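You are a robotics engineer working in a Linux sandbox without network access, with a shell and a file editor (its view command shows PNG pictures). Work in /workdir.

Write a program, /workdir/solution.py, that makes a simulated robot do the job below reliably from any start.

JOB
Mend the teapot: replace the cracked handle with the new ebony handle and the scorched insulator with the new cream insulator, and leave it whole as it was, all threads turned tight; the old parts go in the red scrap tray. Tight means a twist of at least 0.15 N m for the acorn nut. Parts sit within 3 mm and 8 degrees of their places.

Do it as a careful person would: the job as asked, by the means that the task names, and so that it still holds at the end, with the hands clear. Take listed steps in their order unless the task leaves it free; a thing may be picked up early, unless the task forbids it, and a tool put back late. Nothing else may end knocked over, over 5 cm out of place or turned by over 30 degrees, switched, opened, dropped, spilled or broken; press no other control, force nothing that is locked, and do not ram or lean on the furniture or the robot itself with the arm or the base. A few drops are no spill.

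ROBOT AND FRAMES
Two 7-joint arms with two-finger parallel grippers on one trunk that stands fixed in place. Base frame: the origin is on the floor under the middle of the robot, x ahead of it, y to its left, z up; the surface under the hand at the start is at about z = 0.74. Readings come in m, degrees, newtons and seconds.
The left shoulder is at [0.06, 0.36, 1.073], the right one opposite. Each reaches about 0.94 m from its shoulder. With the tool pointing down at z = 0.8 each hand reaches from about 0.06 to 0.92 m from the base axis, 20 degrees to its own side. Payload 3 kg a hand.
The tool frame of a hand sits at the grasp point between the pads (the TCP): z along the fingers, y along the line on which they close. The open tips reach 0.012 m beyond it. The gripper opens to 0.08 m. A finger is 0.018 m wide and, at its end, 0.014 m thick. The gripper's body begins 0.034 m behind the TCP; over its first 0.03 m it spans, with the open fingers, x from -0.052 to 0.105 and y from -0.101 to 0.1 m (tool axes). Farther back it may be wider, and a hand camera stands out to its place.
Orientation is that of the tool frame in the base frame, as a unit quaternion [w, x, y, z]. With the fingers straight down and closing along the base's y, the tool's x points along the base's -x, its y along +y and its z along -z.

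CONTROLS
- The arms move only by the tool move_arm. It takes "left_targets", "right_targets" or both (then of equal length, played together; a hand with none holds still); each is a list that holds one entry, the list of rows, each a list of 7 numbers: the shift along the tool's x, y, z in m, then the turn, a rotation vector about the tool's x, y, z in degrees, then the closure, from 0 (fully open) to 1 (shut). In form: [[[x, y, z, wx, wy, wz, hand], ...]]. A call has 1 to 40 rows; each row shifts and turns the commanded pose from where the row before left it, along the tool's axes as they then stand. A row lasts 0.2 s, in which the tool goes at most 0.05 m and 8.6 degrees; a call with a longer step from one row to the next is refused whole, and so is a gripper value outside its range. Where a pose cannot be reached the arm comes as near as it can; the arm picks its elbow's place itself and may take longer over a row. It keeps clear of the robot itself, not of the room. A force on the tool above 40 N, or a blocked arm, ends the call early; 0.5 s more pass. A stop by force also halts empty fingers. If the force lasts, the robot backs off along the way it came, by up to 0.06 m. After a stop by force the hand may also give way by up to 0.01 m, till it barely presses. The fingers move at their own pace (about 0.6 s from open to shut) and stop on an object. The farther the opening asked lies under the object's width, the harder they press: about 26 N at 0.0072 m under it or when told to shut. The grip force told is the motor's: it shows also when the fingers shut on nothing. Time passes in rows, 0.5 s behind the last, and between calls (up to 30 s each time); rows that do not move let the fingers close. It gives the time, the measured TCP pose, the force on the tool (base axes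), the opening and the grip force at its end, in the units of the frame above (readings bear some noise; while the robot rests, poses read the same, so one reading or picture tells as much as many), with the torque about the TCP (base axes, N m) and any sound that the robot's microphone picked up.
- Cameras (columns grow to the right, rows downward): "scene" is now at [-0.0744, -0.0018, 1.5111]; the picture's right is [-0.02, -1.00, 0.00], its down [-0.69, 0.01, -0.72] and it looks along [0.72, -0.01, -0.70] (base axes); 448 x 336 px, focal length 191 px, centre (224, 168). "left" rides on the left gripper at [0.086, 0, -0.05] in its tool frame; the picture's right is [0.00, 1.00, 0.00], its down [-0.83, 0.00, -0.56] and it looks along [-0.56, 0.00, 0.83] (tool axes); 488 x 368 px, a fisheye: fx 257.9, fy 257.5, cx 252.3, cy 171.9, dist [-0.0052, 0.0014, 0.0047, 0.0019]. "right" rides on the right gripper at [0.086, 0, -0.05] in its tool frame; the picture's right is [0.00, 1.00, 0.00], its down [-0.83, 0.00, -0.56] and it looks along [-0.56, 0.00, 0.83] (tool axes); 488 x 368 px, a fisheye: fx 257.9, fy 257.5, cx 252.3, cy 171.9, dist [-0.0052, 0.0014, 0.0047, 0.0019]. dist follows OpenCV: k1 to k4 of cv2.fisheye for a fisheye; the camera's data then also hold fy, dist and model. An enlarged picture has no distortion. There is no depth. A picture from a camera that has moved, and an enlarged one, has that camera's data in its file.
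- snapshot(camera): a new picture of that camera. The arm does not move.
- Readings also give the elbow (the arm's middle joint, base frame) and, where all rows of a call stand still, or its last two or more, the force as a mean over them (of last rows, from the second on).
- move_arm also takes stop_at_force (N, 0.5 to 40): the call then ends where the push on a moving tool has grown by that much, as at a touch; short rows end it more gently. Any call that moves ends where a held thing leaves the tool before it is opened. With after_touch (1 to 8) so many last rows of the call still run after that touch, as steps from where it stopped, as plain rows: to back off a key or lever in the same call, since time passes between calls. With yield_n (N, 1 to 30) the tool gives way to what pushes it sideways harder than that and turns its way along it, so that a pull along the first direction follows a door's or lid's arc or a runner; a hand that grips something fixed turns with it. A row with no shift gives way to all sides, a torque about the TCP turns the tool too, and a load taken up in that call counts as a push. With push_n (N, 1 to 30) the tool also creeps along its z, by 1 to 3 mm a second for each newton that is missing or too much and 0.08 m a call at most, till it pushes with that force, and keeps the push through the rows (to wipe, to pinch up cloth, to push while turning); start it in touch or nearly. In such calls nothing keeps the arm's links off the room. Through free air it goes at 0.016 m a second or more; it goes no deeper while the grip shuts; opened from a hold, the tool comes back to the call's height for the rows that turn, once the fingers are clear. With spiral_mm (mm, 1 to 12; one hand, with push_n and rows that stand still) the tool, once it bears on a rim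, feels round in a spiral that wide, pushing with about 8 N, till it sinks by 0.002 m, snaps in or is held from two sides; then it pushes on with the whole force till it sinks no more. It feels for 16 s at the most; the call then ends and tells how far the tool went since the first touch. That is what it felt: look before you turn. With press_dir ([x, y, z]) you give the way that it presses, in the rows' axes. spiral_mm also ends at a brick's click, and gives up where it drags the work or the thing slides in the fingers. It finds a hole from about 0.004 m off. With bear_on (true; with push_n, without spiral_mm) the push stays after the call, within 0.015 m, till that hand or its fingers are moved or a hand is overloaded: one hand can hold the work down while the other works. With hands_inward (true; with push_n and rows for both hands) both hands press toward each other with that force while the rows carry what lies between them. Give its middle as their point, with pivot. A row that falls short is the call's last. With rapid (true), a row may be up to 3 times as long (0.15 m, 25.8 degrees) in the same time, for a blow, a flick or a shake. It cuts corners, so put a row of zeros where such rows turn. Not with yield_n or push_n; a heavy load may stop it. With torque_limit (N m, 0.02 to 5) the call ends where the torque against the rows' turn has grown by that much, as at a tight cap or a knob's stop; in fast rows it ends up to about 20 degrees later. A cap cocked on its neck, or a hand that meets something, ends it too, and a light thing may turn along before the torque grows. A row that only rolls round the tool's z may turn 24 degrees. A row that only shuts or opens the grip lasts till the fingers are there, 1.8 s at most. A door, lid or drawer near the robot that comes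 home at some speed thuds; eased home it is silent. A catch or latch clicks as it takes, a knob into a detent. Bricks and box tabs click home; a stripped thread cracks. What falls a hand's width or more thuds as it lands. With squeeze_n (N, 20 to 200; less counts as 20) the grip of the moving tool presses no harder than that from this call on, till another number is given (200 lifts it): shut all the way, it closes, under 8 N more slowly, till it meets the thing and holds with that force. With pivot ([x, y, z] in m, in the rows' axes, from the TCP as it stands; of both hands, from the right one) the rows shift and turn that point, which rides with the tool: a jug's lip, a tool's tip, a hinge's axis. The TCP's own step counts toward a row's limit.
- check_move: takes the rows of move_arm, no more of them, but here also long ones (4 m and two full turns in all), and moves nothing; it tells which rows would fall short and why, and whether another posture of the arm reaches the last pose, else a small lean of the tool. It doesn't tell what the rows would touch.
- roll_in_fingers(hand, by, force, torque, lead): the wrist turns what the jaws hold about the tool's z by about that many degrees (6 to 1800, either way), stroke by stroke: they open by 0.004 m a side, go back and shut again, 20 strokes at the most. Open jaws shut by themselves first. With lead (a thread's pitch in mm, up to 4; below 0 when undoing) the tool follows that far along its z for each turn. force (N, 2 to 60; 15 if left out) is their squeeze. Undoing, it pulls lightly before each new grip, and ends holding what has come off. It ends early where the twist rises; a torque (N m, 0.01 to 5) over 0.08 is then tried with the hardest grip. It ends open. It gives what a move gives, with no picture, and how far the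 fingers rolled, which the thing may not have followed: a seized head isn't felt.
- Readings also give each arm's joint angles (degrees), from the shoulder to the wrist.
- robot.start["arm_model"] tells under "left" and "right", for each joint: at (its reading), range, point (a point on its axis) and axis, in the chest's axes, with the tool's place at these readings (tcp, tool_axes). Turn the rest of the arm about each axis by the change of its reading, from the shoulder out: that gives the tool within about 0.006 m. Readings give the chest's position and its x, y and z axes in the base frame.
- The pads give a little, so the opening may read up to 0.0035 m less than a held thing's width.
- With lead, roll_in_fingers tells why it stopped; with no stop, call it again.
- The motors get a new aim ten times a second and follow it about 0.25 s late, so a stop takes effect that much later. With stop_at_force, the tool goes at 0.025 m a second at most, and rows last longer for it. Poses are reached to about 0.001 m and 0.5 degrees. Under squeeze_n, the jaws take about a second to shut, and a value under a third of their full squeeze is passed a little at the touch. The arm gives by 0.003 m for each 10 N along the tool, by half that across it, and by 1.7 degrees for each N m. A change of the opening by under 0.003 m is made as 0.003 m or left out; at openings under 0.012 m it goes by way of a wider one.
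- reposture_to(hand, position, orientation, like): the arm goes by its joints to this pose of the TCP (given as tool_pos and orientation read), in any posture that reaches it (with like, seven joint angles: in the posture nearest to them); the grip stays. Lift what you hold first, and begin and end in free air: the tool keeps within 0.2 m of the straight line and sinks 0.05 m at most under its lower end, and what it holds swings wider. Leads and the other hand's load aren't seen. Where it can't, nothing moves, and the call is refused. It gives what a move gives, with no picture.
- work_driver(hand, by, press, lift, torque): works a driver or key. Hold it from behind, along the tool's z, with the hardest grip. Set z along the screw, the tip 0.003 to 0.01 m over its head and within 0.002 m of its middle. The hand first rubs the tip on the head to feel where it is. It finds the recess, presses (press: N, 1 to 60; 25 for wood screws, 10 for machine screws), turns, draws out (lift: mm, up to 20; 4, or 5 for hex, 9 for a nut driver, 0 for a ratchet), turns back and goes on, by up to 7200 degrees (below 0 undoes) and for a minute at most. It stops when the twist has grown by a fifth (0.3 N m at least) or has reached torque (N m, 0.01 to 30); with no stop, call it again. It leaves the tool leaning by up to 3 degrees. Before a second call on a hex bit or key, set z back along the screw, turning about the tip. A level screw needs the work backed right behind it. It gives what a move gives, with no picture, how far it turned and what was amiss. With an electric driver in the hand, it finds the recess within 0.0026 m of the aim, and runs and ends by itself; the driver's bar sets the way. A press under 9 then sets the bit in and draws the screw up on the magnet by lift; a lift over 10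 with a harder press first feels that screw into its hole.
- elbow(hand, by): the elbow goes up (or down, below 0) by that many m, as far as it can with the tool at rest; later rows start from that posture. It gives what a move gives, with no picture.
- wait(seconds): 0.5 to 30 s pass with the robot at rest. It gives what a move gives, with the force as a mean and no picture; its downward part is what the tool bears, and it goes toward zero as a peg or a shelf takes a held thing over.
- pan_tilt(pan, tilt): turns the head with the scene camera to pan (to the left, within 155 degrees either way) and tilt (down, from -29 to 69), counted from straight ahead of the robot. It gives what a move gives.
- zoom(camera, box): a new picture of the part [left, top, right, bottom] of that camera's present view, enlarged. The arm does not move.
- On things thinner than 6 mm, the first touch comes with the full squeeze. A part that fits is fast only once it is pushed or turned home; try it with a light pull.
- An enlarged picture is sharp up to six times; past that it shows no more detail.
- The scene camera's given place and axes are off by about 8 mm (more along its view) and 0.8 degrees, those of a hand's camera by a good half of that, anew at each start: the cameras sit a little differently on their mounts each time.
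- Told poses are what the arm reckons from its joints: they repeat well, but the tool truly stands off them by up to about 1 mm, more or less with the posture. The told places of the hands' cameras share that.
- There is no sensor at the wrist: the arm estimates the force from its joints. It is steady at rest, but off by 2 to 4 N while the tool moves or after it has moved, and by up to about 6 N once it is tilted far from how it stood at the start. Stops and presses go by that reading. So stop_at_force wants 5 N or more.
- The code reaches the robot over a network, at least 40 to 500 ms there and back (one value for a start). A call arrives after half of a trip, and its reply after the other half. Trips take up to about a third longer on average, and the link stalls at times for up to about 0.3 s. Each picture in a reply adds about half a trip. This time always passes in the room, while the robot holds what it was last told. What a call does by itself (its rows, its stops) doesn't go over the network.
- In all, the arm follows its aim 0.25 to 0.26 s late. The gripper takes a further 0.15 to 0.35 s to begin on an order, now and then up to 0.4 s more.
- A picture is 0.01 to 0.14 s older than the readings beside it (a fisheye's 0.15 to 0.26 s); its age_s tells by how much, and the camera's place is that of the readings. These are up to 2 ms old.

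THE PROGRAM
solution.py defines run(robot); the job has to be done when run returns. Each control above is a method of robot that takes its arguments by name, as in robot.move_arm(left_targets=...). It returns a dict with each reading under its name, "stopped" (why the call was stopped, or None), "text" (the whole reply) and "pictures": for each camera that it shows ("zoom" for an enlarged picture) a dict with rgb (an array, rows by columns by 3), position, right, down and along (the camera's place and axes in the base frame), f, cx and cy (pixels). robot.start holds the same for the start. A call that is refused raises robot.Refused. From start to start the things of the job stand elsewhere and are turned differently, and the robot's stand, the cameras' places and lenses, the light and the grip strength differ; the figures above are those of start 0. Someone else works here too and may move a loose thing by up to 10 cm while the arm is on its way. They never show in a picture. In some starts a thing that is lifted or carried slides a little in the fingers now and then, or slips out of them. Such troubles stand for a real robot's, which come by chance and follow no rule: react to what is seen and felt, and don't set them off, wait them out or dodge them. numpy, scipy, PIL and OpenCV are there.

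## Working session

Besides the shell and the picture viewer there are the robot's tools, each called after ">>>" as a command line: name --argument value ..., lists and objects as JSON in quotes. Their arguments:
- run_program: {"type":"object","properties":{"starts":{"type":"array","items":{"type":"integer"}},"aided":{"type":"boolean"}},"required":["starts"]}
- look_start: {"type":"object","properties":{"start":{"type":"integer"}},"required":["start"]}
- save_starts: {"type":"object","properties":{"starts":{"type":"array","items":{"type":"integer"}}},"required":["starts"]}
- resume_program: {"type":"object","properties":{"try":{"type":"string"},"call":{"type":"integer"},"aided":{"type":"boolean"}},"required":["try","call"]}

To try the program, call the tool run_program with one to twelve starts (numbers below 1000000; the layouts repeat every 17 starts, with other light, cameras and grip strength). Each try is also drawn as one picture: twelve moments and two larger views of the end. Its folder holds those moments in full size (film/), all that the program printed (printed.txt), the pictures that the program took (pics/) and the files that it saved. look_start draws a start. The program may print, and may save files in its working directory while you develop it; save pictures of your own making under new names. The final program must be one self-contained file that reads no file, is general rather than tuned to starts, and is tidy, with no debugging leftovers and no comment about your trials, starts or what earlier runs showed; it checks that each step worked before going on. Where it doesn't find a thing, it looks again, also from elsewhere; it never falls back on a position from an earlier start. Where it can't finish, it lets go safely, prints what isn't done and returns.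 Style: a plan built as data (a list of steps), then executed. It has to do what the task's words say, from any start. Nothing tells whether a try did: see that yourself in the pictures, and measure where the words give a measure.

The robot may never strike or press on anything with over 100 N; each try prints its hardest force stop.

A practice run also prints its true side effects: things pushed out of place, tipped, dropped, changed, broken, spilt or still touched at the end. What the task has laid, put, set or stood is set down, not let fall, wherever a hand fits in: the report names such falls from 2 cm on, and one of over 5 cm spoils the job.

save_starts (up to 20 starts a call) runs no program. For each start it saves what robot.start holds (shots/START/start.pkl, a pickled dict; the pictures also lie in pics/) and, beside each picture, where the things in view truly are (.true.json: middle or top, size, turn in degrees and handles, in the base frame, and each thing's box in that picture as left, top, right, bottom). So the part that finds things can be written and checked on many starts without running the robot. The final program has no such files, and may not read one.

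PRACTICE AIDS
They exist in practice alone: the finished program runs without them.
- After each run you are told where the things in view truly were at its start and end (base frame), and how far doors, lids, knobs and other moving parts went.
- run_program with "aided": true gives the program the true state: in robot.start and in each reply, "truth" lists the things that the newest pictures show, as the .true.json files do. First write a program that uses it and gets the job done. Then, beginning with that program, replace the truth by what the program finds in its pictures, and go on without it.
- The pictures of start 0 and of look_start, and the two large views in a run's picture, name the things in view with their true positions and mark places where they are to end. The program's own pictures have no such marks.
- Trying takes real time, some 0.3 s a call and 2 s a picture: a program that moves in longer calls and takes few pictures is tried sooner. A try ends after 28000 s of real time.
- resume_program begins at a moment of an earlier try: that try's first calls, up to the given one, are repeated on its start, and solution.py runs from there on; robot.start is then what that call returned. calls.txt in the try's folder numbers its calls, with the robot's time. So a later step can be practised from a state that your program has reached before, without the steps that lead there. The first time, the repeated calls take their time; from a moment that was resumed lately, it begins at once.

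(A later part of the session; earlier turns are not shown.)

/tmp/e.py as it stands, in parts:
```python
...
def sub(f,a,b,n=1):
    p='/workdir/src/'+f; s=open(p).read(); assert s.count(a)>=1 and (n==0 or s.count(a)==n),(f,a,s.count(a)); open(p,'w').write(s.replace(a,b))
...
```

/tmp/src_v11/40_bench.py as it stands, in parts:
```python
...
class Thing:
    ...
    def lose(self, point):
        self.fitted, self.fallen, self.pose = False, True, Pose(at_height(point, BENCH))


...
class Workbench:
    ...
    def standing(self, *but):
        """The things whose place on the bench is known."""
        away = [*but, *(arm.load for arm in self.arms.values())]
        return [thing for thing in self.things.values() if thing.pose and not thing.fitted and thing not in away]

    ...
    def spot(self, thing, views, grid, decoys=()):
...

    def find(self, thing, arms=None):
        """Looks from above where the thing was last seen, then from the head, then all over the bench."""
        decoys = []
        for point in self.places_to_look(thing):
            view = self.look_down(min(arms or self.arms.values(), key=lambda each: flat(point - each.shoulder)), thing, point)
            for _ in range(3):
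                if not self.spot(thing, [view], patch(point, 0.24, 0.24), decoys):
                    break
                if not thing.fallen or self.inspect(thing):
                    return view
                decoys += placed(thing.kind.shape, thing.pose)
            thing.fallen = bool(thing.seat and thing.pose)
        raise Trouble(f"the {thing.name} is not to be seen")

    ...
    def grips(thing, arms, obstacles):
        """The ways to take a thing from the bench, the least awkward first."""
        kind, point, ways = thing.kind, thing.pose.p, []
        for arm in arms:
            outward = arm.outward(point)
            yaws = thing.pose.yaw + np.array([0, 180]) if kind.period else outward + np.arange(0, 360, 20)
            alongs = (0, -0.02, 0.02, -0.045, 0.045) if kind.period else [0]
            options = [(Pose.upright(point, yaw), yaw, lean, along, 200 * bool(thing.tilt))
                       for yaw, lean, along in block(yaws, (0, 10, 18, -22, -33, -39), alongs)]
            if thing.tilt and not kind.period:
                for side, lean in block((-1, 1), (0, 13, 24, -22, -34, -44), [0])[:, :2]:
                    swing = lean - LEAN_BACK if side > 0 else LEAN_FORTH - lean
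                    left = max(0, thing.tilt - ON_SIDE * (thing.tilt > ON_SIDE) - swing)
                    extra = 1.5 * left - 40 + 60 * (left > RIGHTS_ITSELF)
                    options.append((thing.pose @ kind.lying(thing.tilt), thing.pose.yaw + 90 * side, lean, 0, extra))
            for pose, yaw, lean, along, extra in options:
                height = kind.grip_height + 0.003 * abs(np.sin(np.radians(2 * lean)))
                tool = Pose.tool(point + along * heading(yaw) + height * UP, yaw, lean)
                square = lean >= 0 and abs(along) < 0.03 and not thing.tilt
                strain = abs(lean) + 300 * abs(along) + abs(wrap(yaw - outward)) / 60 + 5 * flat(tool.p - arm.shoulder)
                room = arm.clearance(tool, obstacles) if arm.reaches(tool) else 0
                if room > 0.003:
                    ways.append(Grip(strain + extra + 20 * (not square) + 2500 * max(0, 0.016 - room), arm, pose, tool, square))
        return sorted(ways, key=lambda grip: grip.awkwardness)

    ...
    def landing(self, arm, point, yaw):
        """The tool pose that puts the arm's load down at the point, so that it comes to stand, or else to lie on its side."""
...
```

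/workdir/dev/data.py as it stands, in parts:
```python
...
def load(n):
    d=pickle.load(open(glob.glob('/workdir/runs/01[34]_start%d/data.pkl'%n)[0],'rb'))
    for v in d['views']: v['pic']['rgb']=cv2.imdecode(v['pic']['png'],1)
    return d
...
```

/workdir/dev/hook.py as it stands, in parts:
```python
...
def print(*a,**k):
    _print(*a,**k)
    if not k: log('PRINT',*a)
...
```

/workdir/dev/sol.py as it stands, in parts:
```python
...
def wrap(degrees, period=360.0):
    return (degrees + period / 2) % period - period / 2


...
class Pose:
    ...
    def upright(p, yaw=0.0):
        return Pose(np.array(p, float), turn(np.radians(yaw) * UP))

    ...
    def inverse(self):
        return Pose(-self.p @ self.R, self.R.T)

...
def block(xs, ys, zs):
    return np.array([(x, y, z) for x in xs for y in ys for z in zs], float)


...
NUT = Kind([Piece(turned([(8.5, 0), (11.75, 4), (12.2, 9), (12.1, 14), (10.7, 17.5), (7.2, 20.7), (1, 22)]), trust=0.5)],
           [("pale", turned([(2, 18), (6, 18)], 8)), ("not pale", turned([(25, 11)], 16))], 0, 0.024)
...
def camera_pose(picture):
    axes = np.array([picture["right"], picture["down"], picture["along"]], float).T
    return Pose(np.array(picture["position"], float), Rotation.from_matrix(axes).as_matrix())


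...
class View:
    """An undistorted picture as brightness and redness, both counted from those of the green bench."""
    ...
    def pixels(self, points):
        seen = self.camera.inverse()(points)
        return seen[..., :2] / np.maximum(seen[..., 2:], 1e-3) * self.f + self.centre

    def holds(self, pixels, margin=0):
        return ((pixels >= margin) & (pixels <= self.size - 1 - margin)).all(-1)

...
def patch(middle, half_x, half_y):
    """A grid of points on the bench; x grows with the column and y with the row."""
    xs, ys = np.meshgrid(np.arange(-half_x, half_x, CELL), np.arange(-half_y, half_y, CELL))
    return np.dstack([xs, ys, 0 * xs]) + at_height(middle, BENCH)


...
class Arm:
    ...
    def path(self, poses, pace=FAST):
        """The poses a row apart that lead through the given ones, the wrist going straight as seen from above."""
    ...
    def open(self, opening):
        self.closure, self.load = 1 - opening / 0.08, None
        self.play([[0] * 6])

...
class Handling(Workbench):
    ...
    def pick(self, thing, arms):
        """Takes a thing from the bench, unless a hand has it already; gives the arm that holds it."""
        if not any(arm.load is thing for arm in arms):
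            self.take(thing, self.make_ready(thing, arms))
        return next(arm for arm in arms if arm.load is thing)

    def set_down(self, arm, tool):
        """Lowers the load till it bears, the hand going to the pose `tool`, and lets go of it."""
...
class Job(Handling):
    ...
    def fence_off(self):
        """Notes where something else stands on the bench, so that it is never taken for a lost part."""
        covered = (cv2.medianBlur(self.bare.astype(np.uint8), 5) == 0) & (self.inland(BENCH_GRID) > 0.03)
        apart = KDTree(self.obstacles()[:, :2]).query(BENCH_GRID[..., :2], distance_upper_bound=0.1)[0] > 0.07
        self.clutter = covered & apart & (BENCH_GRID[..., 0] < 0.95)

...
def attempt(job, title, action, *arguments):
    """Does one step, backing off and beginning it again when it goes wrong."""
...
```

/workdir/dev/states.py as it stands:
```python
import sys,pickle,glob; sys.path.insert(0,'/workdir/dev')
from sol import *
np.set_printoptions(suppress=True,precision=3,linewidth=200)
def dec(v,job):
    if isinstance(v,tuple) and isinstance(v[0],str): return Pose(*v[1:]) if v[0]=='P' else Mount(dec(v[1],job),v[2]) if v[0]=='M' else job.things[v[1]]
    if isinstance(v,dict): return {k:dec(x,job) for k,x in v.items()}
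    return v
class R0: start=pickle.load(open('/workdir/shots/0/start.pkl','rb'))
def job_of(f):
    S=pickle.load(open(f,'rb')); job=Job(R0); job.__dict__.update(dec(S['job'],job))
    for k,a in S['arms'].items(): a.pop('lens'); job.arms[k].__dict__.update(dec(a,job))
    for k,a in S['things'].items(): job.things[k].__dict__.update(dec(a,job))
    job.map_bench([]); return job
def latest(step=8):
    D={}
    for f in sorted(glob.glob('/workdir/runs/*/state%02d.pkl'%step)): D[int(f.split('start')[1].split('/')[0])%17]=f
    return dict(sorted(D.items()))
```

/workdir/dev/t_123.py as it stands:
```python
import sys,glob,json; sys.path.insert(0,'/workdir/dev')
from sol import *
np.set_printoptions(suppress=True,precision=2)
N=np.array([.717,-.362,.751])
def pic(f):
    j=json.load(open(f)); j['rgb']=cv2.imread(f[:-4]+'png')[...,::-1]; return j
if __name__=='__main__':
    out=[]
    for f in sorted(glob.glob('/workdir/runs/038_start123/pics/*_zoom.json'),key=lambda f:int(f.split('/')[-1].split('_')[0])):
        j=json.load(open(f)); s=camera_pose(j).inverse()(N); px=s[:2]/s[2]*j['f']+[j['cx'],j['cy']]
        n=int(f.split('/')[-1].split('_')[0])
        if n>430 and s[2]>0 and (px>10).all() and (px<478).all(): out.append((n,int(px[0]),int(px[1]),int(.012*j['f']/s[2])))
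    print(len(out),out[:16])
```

>>> run_program --starts '[400,401,402,403,404,405,406,407,408,409,410,411]'

```text
start 400: the program ran to its end; ended at 924 s after 514 calls; force stops 0; side effects: none; picture: runs/054_start400/film.png
truly, at the start (base frame, m): silver teapot middle [0.592, 0.085, 0.822], turned -50.0 degrees; cream insulator middle [0.442, 0.134, 0.745], turned -105.0 degrees; cream insulator middle [0.637, 0.032, 0.873], turned -50.0 degrees; ebony handle middle [0.581, 0.299, 0.748], turned 8.0 degrees; acorn nut middle [0.58, 0.099, 0.906], turned -50.0 degrees; acorn nut middle [0.637, 0.032, 0.906], turned -50.0 degrees; cracked handle middle [0.608, 0.065, 0.887], turned -50.0 degrees; scorched insulator middle [0.58, 0.099, 0.873], turned -50.0 degrees; pot scrap top [0.65, -0.19, 0.744], turned -93.0 degrees; red scrap tray middle [0.65, -0.19, 0.752], turned -93.0 degrees
truly, at the end (base frame, m): silver teapot middle [0.592, 0.085, 0.822], turned -50.0 degrees; cream insulator middle [0.58, 0.099, 0.873], turned -41.0 degrees; cream insulator middle [0.637, 0.032, 0.873], turned -50.0 degrees; ebony handle middle [0.608, 0.066, 0.887], turned -49.0 degrees; acorn nut middle [0.58, 0.099, 0.906], turned -120.0 degrees; acorn nut middle [0.637, 0.032, 0.906], turned 26.0 degrees; cracked handle middle [0.665, -0.191, 0.752], turned -93.0 degrees; scorched insulator middle [0.623, -0.219, 0.749], turned -73.0 degrees; pot scrap top [0.65, -0.19, 0.744], turned -93.0 degrees; drip pan middle [0.485, 0.67, 0.745], turned -90.0 degrees; candle cup middle [0.575, 0.68, 0.758], turned -90.0 degrees; drip pan middle [0.485, 0.76, 0.745], turned -90.0 degrees; candle cup middle [0.575, 0.755, 0.758], turned -90.0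 degrees
fit the new insulator: the new insulator is no longer where it was seen
The left nut holds against 0.30 N m.
The right nut holds against 0.37 N m.
The teapot is mended.

start 401: the program ran to its end; ended at 1317 s after 612 calls; force stops 0; side effects: none; picture: runs/054_start401/film.png
truly, at the start (base frame, m): silver teapot middle [0.578, 0.149, 0.822], turned -80.0 degrees; cream insulator middle [0.419, 0.256, 0.745], turned 173.0 degrees; cream insulator middle [0.591, 0.081, 0.873], turned -80.0 degrees; ebony handle middle [0.687, 0.388, 0.748], turned 91.0 degrees; acorn nut middle [0.575, 0.168, 0.906], turned -80.0 degrees; acorn nut middle [0.591, 0.081, 0.906], turned -80.0 degrees; cracked handle middle [0.583, 0.124, 0.887], turned -80.0 degrees; scorched insulator middle [0.575, 0.168, 0.873], turned -80.0 degrees; pot scrap top [0.6, -0.09, 0.744], turned -93.0 degrees; red scrap tray middle [0.6, -0.09, 0.752], turned -93.0 degrees
truly, at the end (base frame, m): silver teapot middle [0.579, 0.148, 0.822], turned -79.0 degrees; cream insulator middle [0.419, 0.256, 0.745], turned 173.0 degrees; cream insulator middle [0.592, 0.08, 0.873], turned -79.0 degrees; ebony handle middle [0.691, 0.388, 0.748], turned 97.0 degrees; acorn nut middle [0.673, 0.328, 0.754], turned 143.0 degrees; acorn nut middle [0.592, 0.08, 0.906], turned -79.0 degrees; cracked handle middle [0.583, 0.124, 0.887], turned -79.0 degrees; scorched insulator middle [0.575, 0.167, 0.873], turned -79.0 degrees; pot scrap top [0.6, -0.09, 0.744], turned -93.0 degrees; drip pan middle [0.435, 0.77, 0.745], turned -90.0 degrees; candle cup middle [0.525, 0.78, 0.758], turned -90.0 degrees
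take off the left nut: the left nut has left the fingers
take off the left nut: the left nut has left the fingers
take off the left nut: the left nut is not to be seen
take off the left nut: the left nut is not to be seen
take off the left nut: the left nut is not to be seen
take off the left nut: the left nut is not to be seen
take off the left nut: the left nut is not to be seen
Not done: take off the left nut; take off the right nut; lay the cracked handle in the tray; lay the scorched insulator in the tray; fit the new insulator; fit the ebony handle; turn the left nut on tight; turn the right nut on tight; stand the teapot back in its place; see that the old parts still lie in the tray; clear the hands

start 402: the program ran to its end; ended at 963 s after 532 calls; force stops 0; side effects: none; picture: runs/054_start402/film.png
truly, at the start (base frame, m): silver teapot middle [0.619, 0.041, 0.822], turned -140.0 degrees; cream insulator middle [0.702, 0.304, 0.745], turned -20.0 degrees; cream insulator middle [0.566, -0.003, 0.873], turned -140.0 degrees; ebony handle middle [0.771, 0.219, 0.748], turned 87.0 degrees; acorn nut middle [0.634, 0.053, 0.906], turned -140.0 degrees; acorn nut middle [0.566, -0.003, 0.906], turned -140.0 degrees; cracked handle middle [0.6, 0.025, 0.887], turned -140.0 degrees; scorched insulator middle [0.634, 0.053, 0.873], turned -140.0 degrees; pot scrap top [0.7, -0.24, 0.744], turned -93.0 degrees
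truly, at the end (base frame, m): silver teapot middle [0.62, 0.041, 0.822], turned -140.0 degrees; cream insulator middle [0.633, 0.052, 0.873], turned -65.0 degrees; cream insulator middle [0.567, -0.005, 0.873], turned -141.0 degrees; ebony handle middle [0.601, 0.024, 0.887], turned 40.0 degrees; acorn nut middle [0.634, 0.053, 0.906], turned -177.0 degrees; acorn nut middle [0.567, -0.004, 0.906], turned -68.0 degrees; cracked handle middle [0.716, -0.241, 0.752], turned -93.0 degrees; scorched insulator middle [0.674, -0.269, 0.749], turned -66.0 degrees; pot scrap top [0.7, -0.24, 0.744], turned -93.0 degrees; drip pan middle [0.535, 0.62, 0.745], turned -90.0 degrees; drip pan middle [0.535, 0.71, 0.745], turned -90.0 degrees; candle cup middle [0.625, 0.63, 0.758], turned -90.0 degrees; candle cup middle [0.625, 0.705, 0.758], turned -90.0 degrees
lay the cracked handle in the tray: the cracked handle has left the fingers
The left nut holds against 0.25 N m.
The right nut holds against 0.33 N m.
The teapot is mended.

start 403: the program ran to its end; ended at 909 s after 488 calls; force stops 0; side effects: none; picture: runs/054_start403/film.png
truly, at the start (base frame, m): silver teapot middle [0.615, 0.131, 0.822], turned -81.0 degrees; cream insulator middle [0.438, 0.392, 0.745], turned -10.0 degrees; cream insulator middle [0.627, 0.062, 0.873], turned -81.0 degrees; ebony handle middle [0.594, 0.47, 0.748], turned -93.0 degrees; acorn nut middle [0.612, 0.149, 0.906], turned -81.0 degrees; acorn nut middle [0.627, 0.062, 0.906], turned -81.0 degrees; cracked handle middle [0.619, 0.106, 0.887], turned -81.0 degrees; scorched insulator middle [0.612, 0.149, 0.873], turned -81.0 degrees; pot scrap top [0.6, -0.14, 0.744], turned -93.0 degrees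; red scrap tray middle [0.6, -0.14, 0.752], turned -93.0 degrees
truly, at the end (base frame, m): silver teapot middle [0.616, 0.13, 0.822], turned -80.0 degrees; cream insulator middle [0.612, 0.149, 0.873], turned -4.0 degrees; cream insulator middle [0.628, 0.063, 0.873], turned -79.0 degrees; ebony handle middle [0.62, 0.106, 0.887], turned 100.0 degrees; acorn nut middle [0.612, 0.149, 0.906], turned 103.0 degrees; acorn nut middle [0.628, 0.062, 0.906], turned 10.0 degrees; cracked handle middle [0.617, -0.141, 0.752], turned -93.0 degrees; scorched insulator middle [0.574, -0.169, 0.749], turned -93.0 degrees; pot scrap top [0.6, -0.14, 0.744], turned -93.0 degrees; drip pan middle [0.435, 0.72, 0.745], turned -90.0 degrees; candle cup middle [0.525, 0.73, 0.758], turned -90.0 degrees; gilt nozzle middle [0.61, 0.73, 0.751], turned -90.0 degrees; drip pan middle [0.435, 0.81, 0.745], turned -90.0 degrees; candle cup middle [0.525, 0.805, 0.758], turned -90.0 degrees
The left nut holds against 0.36 N m.
The right nut holds against 0.60 N m.
The teapot is mended.

start 404: the program ran to its end; ended at 1015 s after 521 calls; force stops 0; side effects: none; picture: runs/054_start404/film.png
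truly, at the start (base frame, m): silver teapot middle [0.497, 0.067, 0.822], turned -54.0 degrees; cream insulator middle [0.645, 0.093, 0.745], turned 41.0 degrees; cream insulator middle [0.538, 0.011, 0.873], turned -54.0 degrees; ebony handle middle [0.449, 0.303, 0.748], turned 7.0 degrees; acorn nut middle [0.486, 0.082, 0.906], turned -54.0 degrees; acorn nut middle [0.538, 0.011, 0.906], turned -54.0 degrees; cracked handle middle [0.512, 0.046, 0.887], turned -54.0 degrees; scorched insulator middle [0.486, 0.082, 0.873], turned -54.0 degrees; pot scrap top [0.6, -0.24, 0.744], turned -93.0 degrees; teapot leaflet middle [0.856, 0.177, 0.873], turned -93.0 degrees; red scrap tray middle [0.6, -0.24, 0.752], turned -93.0 degrees
truly, at the end (base frame, m): silver teapot middle [0.496, 0.066, 0.822], turned -53.0 degrees; cream insulator middle [0.485, 0.081, 0.873], turned -20.0 degrees; cream insulator middle [0.538, 0.011, 0.873], turned -46.0 degrees; ebony handle middle [0.511, 0.046, 0.887], turned -53.0 degrees; acorn nut middle [0.485, 0.081, 0.906], turned -97.0 degrees; acorn nut middle [0.538, 0.01, 0.906], turned 27.0 degrees; cracked handle middle [0.615, -0.241, 0.752], turned -92.0 degrees; scorched insulator middle [0.573, -0.269, 0.749], turned -93.0 degrees; pot scrap top [0.6, -0.24, 0.744], turned -93.0 degrees; drip pan middle [0.435, 0.62, 0.745], turned -90.0 degrees; candle cup middle [0.525, 0.63, 0.758], turned -90.0 degrees; drip pan middle [0.435, 0.71, 0.745], turned -90.0 degrees; candle cup middle [0.525, 0.705, 0.758], turned -90.0 degrees; gilt nozzle middle [0.61, 0.63, 0.751], turned -90.0 degrees; gilt nozzle middle [0.61, 0.705, 0.751], turned -90.0 degrees; red candle middle [0.695, 0.65, 0.785], turned -90.0 degrees
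The left nut holds against 0.33 N m.
The right nut holds against 0.36 N m.
The teapot is mended.

start 405: the program ran to its end; ended at 956 s after 540 calls; force stops 0; side effects: none; picture: runs/054_start405/film.png
truly, at the start (base frame, m): silver teapot middle [0.626, 0.176, 0.822], turned -87.0 degrees; cream insulator middle [0.463, 0.368, 0.745], turned 50.0 degrees; cream insulator middle [0.629, 0.107, 0.873], turned -87.0 degrees; ebony handle middle [0.64, 0.308, 0.748], turned 177.0 degrees; acorn nut middle [0.625, 0.195, 0.906], turned -87.0 degrees; acorn nut middle [0.629, 0.107, 0.906], turned -87.0 degrees; cracked handle middle [0.627, 0.151, 0.887], turned -87.0 degrees; scorched insulator middle [0.625, 0.195, 0.873], turned -87.0 degrees; pot scrap top [0.6, -0.14, 0.744], turned -93.0 degrees; red scrap tray middle [0.6, -0.14, 0.752], turned -93.0 degrees
truly, at the end (base frame, m): silver teapot middle [0.627, 0.174, 0.822], turned -87.0 degrees; cream insulator middle [0.625, 0.192, 0.873], turned 51.0 degrees; cream insulator middle [0.631, 0.105, 0.873], turned -87.0 degrees; ebony handle middle [0.628, 0.149, 0.887], turned 93.0 degrees; acorn nut middle [0.625, 0.192, 0.906], turned -154.0 degrees; acorn nut middle [0.631, 0.105, 0.906], turned -10.0 degrees; cracked handle middle [0.617, -0.137, 0.752], turned -93.0 degrees; scorched insulator middle [0.573, -0.169, 0.749], turned -73.0 degrees; pot scrap top [0.6, -0.14, 0.744], turned -93.0 degrees; drip pan middle [0.435, 0.72, 0.745], turned -90.0 degrees; candle cup middle [0.525, 0.73, 0.758], turned -90.0 degrees; drip pan middle [0.435, 0.81, 0.745], turned -90.0 degrees; gilt nozzle middle [0.61, 0.73, 0.751], turned -90.0 degrees; candle cup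 middle [0.525, 0.805, 0.758], turned -90.0 degrees
turn the left nut on tight: the left nut is no longer where it was seen
The left nut holds against 0.43 N m.
The right nut holds against 0.33 N m.
The teapot is mended.

start 406: the program ran to its end; ended at 1101 s after 501 calls; force stops 0; side effects: none; picture: runs/054_start406/film.png
truly, at the start (base frame, m): silver teapot middle [0.705, 0.151, 0.822], turned -121.0 degrees; cream insulator middle [0.81, -0.028, 0.745], turned -143.0 degrees; cream insulator middle [0.67, 0.092, 0.873], turned -121.0 degrees; ebony handle middle [0.854, 0.374, 0.748], turned 177.0 degrees; acorn nut middle [0.715, 0.167, 0.906], turned -121.0 degrees; acorn nut middle [0.67, 0.092, 0.906], turned -121.0 degrees; cracked handle middle [0.692, 0.13, 0.887], turned -121.0 degrees; scorched insulator middle [0.715, 0.167, 0.873], turned -121.0 degrees; pot scrap top [0.8, -0.24, 0.744], turned -93.0 degrees
truly, at the end (base frame, m): silver teapot middle [0.704, 0.152, 0.822], turned -121.0 degrees; cream insulator middle [0.669, 0.092, 0.873], turned -121.0 degrees; ebony handle middle [0.692, 0.131, 0.887], turned 59.0 degrees; acorn nut middle [0.713, 0.168, 0.906], turned 171.0 degrees; acorn nut middle [0.668, 0.093, 0.906], turned 94.0 degrees; cracked handle middle [0.815, -0.241, 0.752], turned -93.0 degrees; scorched insulator middle [0.773, -0.269, 0.749], turned -92.0 degrees; pot scrap top [0.8, -0.24, 0.744], turned -93.0 degrees; drip pan middle [0.635, 0.62, 0.745], turned -90.0 degrees
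The left nut holds against 0.37 N m.
The right nut holds against 0.39 N m.
The teapot is mended.

start 407: the program ran to its end; ended at 1014 s after 524 calls; force stops 0; side effects: none; picture: runs/054_start407/film.png
truly, at the start (base frame, m): silver teapot middle [0.679, 0.247, 0.822], turned -45.0 degrees; cream insulator middle [0.585, 0.017, 0.745], turned -91.0 degrees; cream insulator middle [0.729, 0.198, 0.873], turned -45.0 degrees; ebony handle middle [0.916, 0.439, 0.748], turned 33.0 degrees; acorn nut middle [0.666, 0.26, 0.906], turned -45.0 degrees; acorn nut middle [0.729, 0.198, 0.906], turned -45.0 degrees; cracked handle middle [0.697, 0.229, 0.887], turned -45.0 degrees; scorched insulator middle [0.666, 0.26, 0.873], turned -45.0 degrees; pot scrap top [0.7, -0.14, 0.744], turned -93.0 degrees
truly, at the end (base frame, m): silver teapot middle [0.679, 0.245, 0.822], turned -44.0 degrees; cream insulator middle [0.665, 0.258, 0.873], turned 60.0 degrees; cream insulator middle [0.729, 0.197, 0.873], turned -44.0 degrees; ebony handle middle [0.698, 0.229, 0.887], turned -44.0 degrees; acorn nut middle [0.666, 0.258, 0.906], turned -132.0 degrees; acorn nut middle [0.73, 0.198, 0.906], turned 34.0 degrees; cracked handle middle [0.714, -0.141, 0.752], turned -92.0 degrees; scorched insulator middle [0.674, -0.17, 0.749], turned 87.0 degrees; pot scrap top [0.7, -0.14, 0.744], turned -93.0 degrees; drip pan middle [0.535, 0.72, 0.745], turned -90.0 degrees; candle cup middle [0.625, 0.73, 0.758], turned -90.0 degrees
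The left nut holds against 0.36 N m.
The right nut holds against 0.36 N m.
The teapot is mended.

start 408: the program ran to its end; ended at 1197 s after 594 calls; force stops 0; side effects: none; picture: runs/054_start408/film.png
truly, at the start (base frame, m): silver teapot middle [0.669, 0.107, 0.822], turned -142.0 degrees; cream insulator middle [0.845, 0.268, 0.745], turned 77.0 degrees; cream insulator middle [0.615, 0.064, 0.873], turned -142.0 degrees; ebony handle middle [0.802, 0.366, 0.748], turned 82.0 degrees; acorn nut middle [0.684, 0.118, 0.906], turned -142.0 degrees; acorn nut middle [0.615, 0.064, 0.906], turned -142.0 degrees; cracked handle middle [0.649, 0.091, 0.887], turned -142.0 degrees; scorched insulator middle [0.684, 0.118, 0.873], turned -142.0 degrees; pot scrap top [0.75, -0.14, 0.744], turned -93.0 degrees
truly, at the end (base frame, m): silver teapot middle [0.668, 0.108, 0.822], turned -141.0 degrees; cream insulator middle [0.683, 0.119, 0.873], turned 126.0 degrees; cream insulator middle [0.614, 0.065, 0.873], turned -143.0 degrees; ebony handle middle [0.649, 0.092, 0.887], turned -141.0 degrees; acorn nut middle [0.683, 0.12, 0.906], turned 172.0 degrees; acorn nut middle [0.614, 0.064, 0.906], turned -48.0 degrees; cracked handle middle [0.766, -0.141, 0.752], turned -93.0 degrees; scorched insulator middle [0.723, -0.17, 0.749], turned -92.0 degrees; pot scrap top [0.75, -0.14, 0.744], turned -93.0 degrees; drip pan middle [0.585, 0.72, 0.745], turned -90.0 degrees
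take off the right nut: the right nut has left the fingers
fit the new insulator: the new insulator has left the fingers
The left nut holds against 0.38 N m.
The right nut holds against 0.44 N m.
The teapot is mended.

start 409: the program ran to its end; ended at 1024 s after 512 calls; force stops 0; side effects: none; picture: runs/054_start409/film.png
truly, at the start (base frame, m): silver teapot middle [0.726, -0.056, 0.822], turned -95.0 degrees; cream insulator middle [0.517, 0.112, 0.745], turned 123.0 degrees; cream insulator middle [0.72, -0.125, 0.873], turned -95.0 degrees; ebony handle middle [0.615, 0.273, 0.748], turned 34.0 degrees; acorn nut middle [0.728, -0.037, 0.906], turned -95.0 degrees; acorn nut middle [0.72, -0.125, 0.906], turned -95.0 degrees; cracked handle middle [0.724, -0.081, 0.887], turned -95.0 degrees; scorched insulator middle [0.728, -0.037, 0.873], turned -95.0 degrees; pot scrap top [0.7, -0.29, 0.744], turned -93.0 degrees; red scrap tray middle [0.7, -0.29, 0.752], turned -93.0 degrees
truly, at the end (base frame, m): silver teapot middle [0.727, -0.056, 0.822], turned -96.0 degrees; cream insulator middle [0.73, -0.037, 0.873], turned 146.0 degrees; cream insulator middle [0.721, -0.124, 0.873], turned -95.0 degrees; ebony handle middle [0.724, -0.081, 0.887], turned -96.0 degrees; acorn nut middle [0.729, -0.037, 0.906], turned -176.0 degrees; acorn nut middle [0.72, -0.125, 0.906], turned 32.0 degrees; cracked handle middle [0.716, -0.291, 0.752], turned -93.0 degrees; scorched insulator middle [0.673, -0.321, 0.749], turned -94.0 degrees; pot scrap top [0.7, -0.29, 0.744], turned -93.0 degrees; drip pan middle [0.535, 0.57, 0.745], turned -90.0 degrees; drip pan middle [0.535, 0.66, 0.745], turned -90.0 degrees; candle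 cup middle [0.625, 0.58, 0.758], turned -90.0 degrees; candle cup middle [0.625, 0.655, 0.758], turned -90.0 degrees
The left nut holds against 0.28 N m.
The right nut holds against 0.27 N m.
The teapot is mended.

start 410: the program ran to its end; ended at 1000 s after 504 calls; force stops 0; side effects: none; picture: runs/054_start410/film.png
truly, at the start (base frame, m): silver teapot middle [0.71, 0.094, 0.822], turned -101.0 degrees; cream insulator middle [0.79, -0.059, 0.745], turned -45.0 degrees; cream insulator middle [0.696, 0.026, 0.873], turned -101.0 degrees; ebony handle middle [0.726, 0.339, 0.748], turned 100.0 degrees; acorn nut middle [0.714, 0.112, 0.906], turned -101.0 degrees; acorn nut middle [0.696, 0.026, 0.906], turned -101.0 degrees; cracked handle middle [0.705, 0.069, 0.887], turned -101.0 degrees; scorched insulator middle [0.714, 0.112, 0.873], turned -101.0 degrees; pot scrap top [0.75, -0.24, 0.744], turned -93.0 degrees; red scrap tray middle [0.75, -0.24, 0.752], turned -93.0 degrees
truly, at the end (base frame, m): silver teapot middle [0.709, 0.094, 0.822], turned -101.0 degrees; cream insulator middle [0.697, 0.027, 0.873], turned -101.0 degrees; ebony handle middle [0.705, 0.07, 0.887], turned 78.0 degrees; acorn nut middle [0.713, 0.113, 0.906], turned 79.0 degrees; acorn nut middle [0.696, 0.026, 0.906], turned 40.0 degrees; cracked handle middle [0.767, -0.242, 0.752], turned -94.0 degrees; scorched insulator middle [0.723, -0.269, 0.749], turned -110.0 degrees; pot scrap top [0.75, -0.24, 0.744], turned -93.0 degrees; drip pan middle [0.585, 0.62, 0.745], turned -90.0 degrees; drip pan middle [0.585, 0.71, 0.745], turned -90.0 degrees
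The left nut holds against 0.36 N m.
The right nut holds against 0.50 N m.
The teapot is mended.

start 411: the program ran to its end; ended at 1174 s after 555 calls; force stops 0; side effects: none; picture: runs/054_start411/film.png
truly, at the start (base frame, m): silver teapot middle [0.533, 0.243, 0.822], turned -115.0 degrees; cream insulator middle [0.678, 0.219, 0.745], turned -81.0 degrees; ebony handle middle [0.56, 0.417, 0.748], turned 163.0 degrees; acorn nut middle [0.541, 0.26, 0.906], turned -115.0 degrees; acorn nut middle [0.504, 0.18, 0.906], turned -115.0 degrees; cracked handle middle [0.522, 0.22, 0.887], turned -115.0 degrees; pot scrap top [0.65, -0.14, 0.744], turned -93.0 degrees; red scrap tray middle [0.65, -0.14, 0.752], turned -93.0 degrees
truly, at the end (base frame, m): silver teapot middle [0.532, 0.243, 0.822], turned -114.0 degrees; cream insulator middle [0.54, 0.26, 0.873], turned -72.0 degrees; ebony handle middle [0.523, 0.22, 0.887], turned 66.0 degrees; acorn nut middle [0.54, 0.26, 0.906], turned 146.0 degrees; acorn nut middle [0.504, 0.18, 0.906], turned -80.0 degrees; cracked handle middle [0.666, -0.142, 0.752], turned -92.0 degrees; scorched insulator middle [0.622, -0.169, 0.749], turned 87.0 degrees; pot scrap top [0.65, -0.141, 0.744], turned -93.0 degrees; drip pan middle [0.485, 0.72, 0.745], turned -90.0 degrees; candle cup middle [0.575, 0.73, 0.758], turned -90.0 degrees; drip pan middle [0.485, 0.81, 0.745], turned -90.0 degrees
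take off the right nut: the right nut has left the fingers
fit the ebony handle: the ebony handle has left the fingers
The left nut holds against 0.30 N m.
The right nut holds against 0.23 N m.
The teapot is mended.
```

```bash
cd /workdir; python - <<'E'
import sys; sys.path.insert(0,'dev')
from t_123 import *
N=np.array([.673,.328,.754]); out=[]; ims=[]
F=sorted(glob.glob('runs/054_start401/pics/*_zoom.json'),key=lambda f:int(f.split('/')[-1].split('_')[0]))
zc=[l.split()[0] for l in open('runs/054_start401/calls.txt') if l.split()[-1]=='zoom']
for f,c in zip(F,zc):
    j=json.load(open(f)); s=camera_pose(j).inverse()(N); px=s[:2]/s[2]*j['f']+[j['cx'],j['cy']]; n=int(f.split('/')[-1].split('_')[0])
    if int(c)>90 and s[2]>0 and (px>40).all() and (px<440).all() and j['position'][2]<1.3:
        out.append((n,c)); r=int(.05*j['f']/s[2]); im=cv2.getRectSubPix(cv2.imread(f[:-4]+'png'),(2*r,2*r),tuple(map(float,px))); im=cv2.resize(im,(140,140)); cv2.putText(im,str(n),(2,12),0,.45,(255,255,255)); ims.append(im)
print(out[:21]); ims=(ims+[ims[0]*0]*21)[:21]
cv2.imwrite('/tmp/v.png',np.vstack([np.hstack(ims[i:i+7]) for i in (0,7,14)]))
E
```

```text
[(130, '103'), (158, '127'), (183, '150'), (195, '161'), (198, '164'), (281, '241'), (342, '298'), (345, '301'), (383, '337'), (443, '394'), (446, '397'), (482, '433'), (542, '490'), (545, '493'), (581, '529'), (654, '599'), (657, '602')]
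```

View /tmp/v.png

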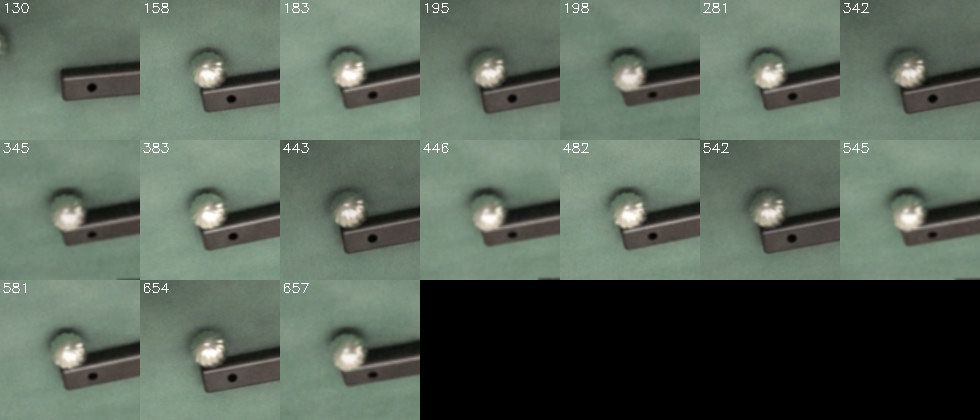

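>>> save_starts --starts '[401]'

```text
shots/401: start.pkl, pics/000_scene.true.json, pics/000_right.true.json, pics/000_left.true.json
```

```bash
cd /workdir && PYTHONPATH=dev python - <<'E'
from e import *
sub('40_bench.py','''    def find(self, thing, arms=None):
''','''    def spot_neighbours(self, thing, view):
        """Notes anew where the other parts in the view lie, as a fallen thing may have pushed them."""
        for other in self.standing(thing):
            if other.seat and other.kind is not NUT and not other.fallen and view.holds(view.pixels(other.pose.p), 20):
                self.spot(other, [view], patch(other.pose.p, 0.11, 0.11))

    def find(self, thing, arms=None):
''')
sub('40_bench.py','''            for _ in range(3):
                if not self.spot(thing, [view], patch(point''','''            if thing.fallen:
                self.spot_neighbours(thing, view)
            for _ in range(3):
                if not self.spot(thing, [view], patch(point''')
sub('40_bench.py','''            options = [(Pose.upright(point, yaw), yaw, lean, along, 200 * bool(thing.tilt))
                       for yaw, lean, along in block(yaws, (0, 10, 18, -22, -33, -39), alongs)]
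''','''            with_pad_edges = [] if kind.period else block(np.arange(0, 360, 5), [0], (-0.0055, 0.0055))
            options = [(Pose.upright(point, yaw), yaw, lean, along, 200 * bool(thing.tilt))
                       for yaw, lean, along in [*block(yaws, (0, 10, 18, -22, -33, -39), alongs), *with_pad_edges]]
''')
sub('40_bench.py','square = lean >= 0 and abs(along) < 0.03 and not thing.tilt','square = lean >= 0 and abs(along) <= 0.03 * bool(kind.period) and not thing.tilt')
E
dev/build.sh; python dev/replay.py 054_start401; cat > /tmp/t.py <<'E'
import sys; sys.path.insert(0,'/workdir/dev')
from states import *
from t_123 import pic
for n in (158,183,195,198):
    j=job_of('runs/054_start401/state08.pkl'); j.fence_off(); t=j.things['left nut']; t.lose(np.array([.65,.3,.8])); h=j.things['ebony handle']
    v=View(pic('runs/054_start401/pics/%d_zoom.json'%n),j.arms['left'].mount); g=patch(t.pose.p,.24,.24)
    a=j.spot(t,[v],g); t.lose(np.array([.65,.3,.8])); j.spot_neighbours(t,v); b=j.spot(t,[v],g); print(n,a,b,t.pose.p,h.pose.p,round(h.pose.yaw))
E
python /tmp/t.py
cat > /tmp/x4.py <<'E'
def experiment(job):
    job.fence_off(); T=job.things; T['left nut'].lose(np.array([.65,.29,.8])); T['left nut'].turns=6.4
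    print(attempt(job,'off',Job.take_off_nut,'left'))
    arm,nut=job.arms['left'],T['left nut']; job.pick(nut,[arm]); job.find(job.tray,[arm]); tray=Pose.upright(job.tray.pose.p,90+wrap(job.tray.pose.yaw-90,180))
    job.set_down(arm,job.landing(arm,tray([-.02,.0715,0]),tray.yaw-90)); nut.fallen=True
    print(attempt(job,'off',Job.take_off_nut,'left'))
E
python dev/mk.py state=runs/054_start401/state08.pkl extra=/tmp/x4.py
```

```text
[582.97 123.64 740.  ] 100.17808774870346 [598.53 -92.   740.  ] [array([ 0.61, -2.04,  3.83]), array([-4.12, -2.57,  1.52])]
158 False True [0.68 0.33 0.74] [0.69 0.39 0.74] 97
183 False False [0.65 0.3  0.74] [0.69 0.39 0.74] 97
195 True True [0.68 0.33 0.74] [0.69 0.39 0.74] 97
198 False False [0.65 0.3  0.74] [0.69 0.39 0.74] 97
call 0
```

>>> resume_program --try "054_start401" --call 127 --aided true

```text
start 401: the program ran to its end; ended at 581 s after 120 calls; force stops 0; side effects: none; picture: runs/056_start401/film.png
truly, at the start (base frame, m): silver teapot middle [0.578, 0.149, 0.822], turned -80.0 degrees; cream insulator middle [0.419, 0.256, 0.745], turned 173.0 degrees; cream insulator middle [0.591, 0.081, 0.873], turned -80.0 degrees; ebony handle middle [0.687, 0.388, 0.748], turned 91.0 degrees; acorn nut middle [0.575, 0.168, 0.906], turned -80.0 degrees; acorn nut middle [0.591, 0.081, 0.906], turned -80.0 degrees; cracked handle middle [0.583, 0.124, 0.887], turned -80.0 degrees; scorched insulator middle [0.575, 0.168, 0.873], turned -80.0 degrees; pot scrap top [0.6, -0.09, 0.744], turned -93.0 degrees; red scrap tray middle [0.6, -0.09, 0.752], turned -93.0 degrees
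truly, at the end (base frame, m): silver teapot middle [0.579, 0.148, 0.822], turned -79.0 degrees; cream insulator middle [0.419, 0.256, 0.745], turned 173.0 degrees; cream insulator middle [0.592, 0.08, 0.873], turned -79.0 degrees; ebony handle middle [0.691, 0.388, 0.748], turned 97.0 degrees; acorn nut middle [0.461, -0.11, 0.751], turned 93.0 degrees; acorn nut middle [0.592, 0.08, 0.906], turned -79.0 degrees; cracked handle middle [0.583, 0.124, 0.887], turned -79.0 degrees; pot scrap top [0.6, -0.09, 0.744], turned -93.0 degrees; red scrap tray middle [0.6, -0.09, 0.752], turned -93.0 degrees; drip pan middle [0.435, 0.77, 0.745], turned -90.0 degrees; candle cup middle [0.525, 0.78, 0.758], turned -90.0 degrees
True
True
```

```bash
cd /workdir && cat dev/build.sh && dev/build.sh; rm -f log.txt; wc -l solution.py src/*; grep -n -i -E "dev hook|truth|pickle|open\(|imwrite|\.save\(" solution.py; diff <(cat /tmp/solution_v11.py) solution.py
```

```text
#!/bin/sh
# build.sh [extra files appended]  -> solution.py ; always refreshes dev/sol.py
cd /workdir; cat src/*.py > dev/sol.py; cat src/*.py "$@" > solution.py; python3 -c "import solution"
  1602 solution.py
    87 src/00_head.py
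   133 src/10_shapes.py
   303 src/20_vision.py
   172 src/30_arm.py
   349 src/40_bench.py
   248 src/45_handling.py
   259 src/48_job.py
    51 src/50_plan.py
  3204 total
667:    def open(self, opening):
1170:        arm.open(thing.kind.width + 0.012)
1286:        arm.open(0.045)
1308:            arm.open(0.034)
1332:        arm.open(0.045)
1338:        arm.open(0.034)
1480:            arm.open(thing.kind.width + 0.014)
1497:        arm.open(0.034)
1515:            arm.open(0.04)
1530:                arm.open(0.04)
1536:                arm.open(0.04)
866a867,872
>     def spot_neighbours(self, thing, view):
>         """Notes anew where the other parts in the view lie, as a fallen thing may have pushed them."""
>         for other in self.standing(thing):
>             if other.seat and other.kind is not NUT and not other.fallen and view.holds(view.pixels(other.pose.p), 20):
>                 self.spot(other, [view], patch(other.pose.p, 0.11, 0.11))
> 
871a878,879
>             if thing.fallen:
>                 self.spot_neighbours(thing, view)
953a962
>             with_pad_edges = [] if kind.period else block(np.arange(0, 360, 5), [0], (-0.0055, 0.0055))
955c964
<                        for yaw, lean, along in block(yaws, (0, 10, 18, -22, -33, -39), alongs)]
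---
>                        for yaw, lean, along in [*block(yaws, (0, 10, 18, -22, -33, -39), alongs), *with_pad_edges]]
965c974
<                 square = lean >= 0 and abs(along) < 0.03 and not thing.tilt
---
>                 square = lean >= 0 and abs(along) <= 0.03 * bool(kind.period) and not thing.tilt
```

```bash
cd /workdir && cp solution.py /tmp/solution_v12.py && rm -rf /tmp/src_v12 && cp -r src /tmp/src_v12 && (time timeout 550 python dev/dry.py > /tmp/dry_v12.txt 2>&1); tail -30 /tmp/dry_v12.txt | cut -c1-200; echo ----; diff /tmp/dry_v11.txt /tmp/dry_v12.txt | cut -c1-200 | head -60
```

```text
1 home 724,-81/85 W660,-52/90(2s) F680,149 F560,-230 Gl3 Gl4 Gl4 Gr3 back 0 t806
     {(14, 'travel/cross_to', 'clear'): (2, [660.0, -8.0, 930.0])}
2 home 705,69/79 W624,91/90(2s) F640,289 F680,-70 Gr14 Gl5 Gl4 Gr4 back 0 t818
     {(14, 'travel/cross_to', 'clear'): (2, [624.0, 136.0, 930.0])}
3 home 522,220/65 W516,163/90(2s) F680,349 F600,29 Gl4 Gl3 Gl3 Gr4 back 0 t813
     {(14, 'travel/cross_to', 'clear'): (2, [516.0, 208.0, 930.0])}
4 home 711,-11/37 W660,-52/90 F720,189 F660,-270 Gl60! F780,449 Gl4 Gl5 Gl3 Gr3 back 0 t852
     {(14, 'travel/cross_to', 'clear'): (2, [660.0, -8.0, 930.0])}
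6 home 668,-56/149 W636,-64/90(2s) F640,269 F520,-250 Gl2 Gl3 Gl3 Gr2 back 0 t809
     {(14, 'travel/cross_to', 'clear'): (2, [636.0, -20.0, 930.0])}
8 home 641,224/66 W576,139/90 F680,329 F580,-70 Gl3 Gl4 Gl3 Gr3 back 0 t819
     {(14, 'travel/cross_to', 'clear'): (2, [576.0, 184.0, 930.0])}
9 home 608,65/130 W564,43/90(2s) F640,229 F520,-150 Gl2 Gl3 Gl3 Gr3 back 0 t804
     {(14, 'travel/cross_to', 'clear'): (2, [564.0, 88.0, 930.0])}
10 home 583,124/100 F600,329 F480,-90 Gl2 Gl5 Gl3 Gr2 back 0 t749
     {(14, 'travel/cross_to', 'clear'): (2, [575.0, 167.0, 930.0])}
12 home 619,106/99 F600,309 F740,-70 Gl2 Gl4 Gl4 Gr4 back 0 t750
     {(14, 'travel/cross_to', 'clear'): (2, [612.0, 149.0, 930.0])}
13 home 512,46/126 W480,55/90(2s) F580,249 F660,-70 Gl3 Gl2 Gl3 Gr3 back 0 t810
     {(14, 'travel/cross_to', 'clear'): (2, [480.0, 100.0, 930.0])}
15 home 692,130/59 W660,103/90 F740,309 F680,-90 Gr23 Gl10 Gl3 Gr3 back 0 t810
     {(13, 'scrap/grasp_on_pot', 'far'): 786, (13, 'grasp_on_pot/grasp', 'far'): 786, (13, 'grasp/shut', 'far'): 786, (13, 'scrap/comes_free', 'far'): 786, (13, 'scrap/lift_off', 'far'): 786, (13, 'sc
16 home 697,229/135 W552,163/90 F700,349 F580,-70 Gr4 Gl56! F695,425 Gl3 Gl3 Gr3 back 0 t862
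     {(14, 'travel/cross_to', 'clear'): (2, [552.0, 208.0, 930.0])}
----
3c3
< 2 home 705,69/79 W624,91/90 F640,289 F680,-70 Gr14 Gl5 Gl4 Gr4 back 0 t818
---
> 2 home 705,69/79 W624,91/90(2s) F640,289 F680,-70 Gr14 Gl5 Gl4 Gr4 back 0 t818
real	0m50.986s
user	0m50.819s
sys	0m0.327s
```

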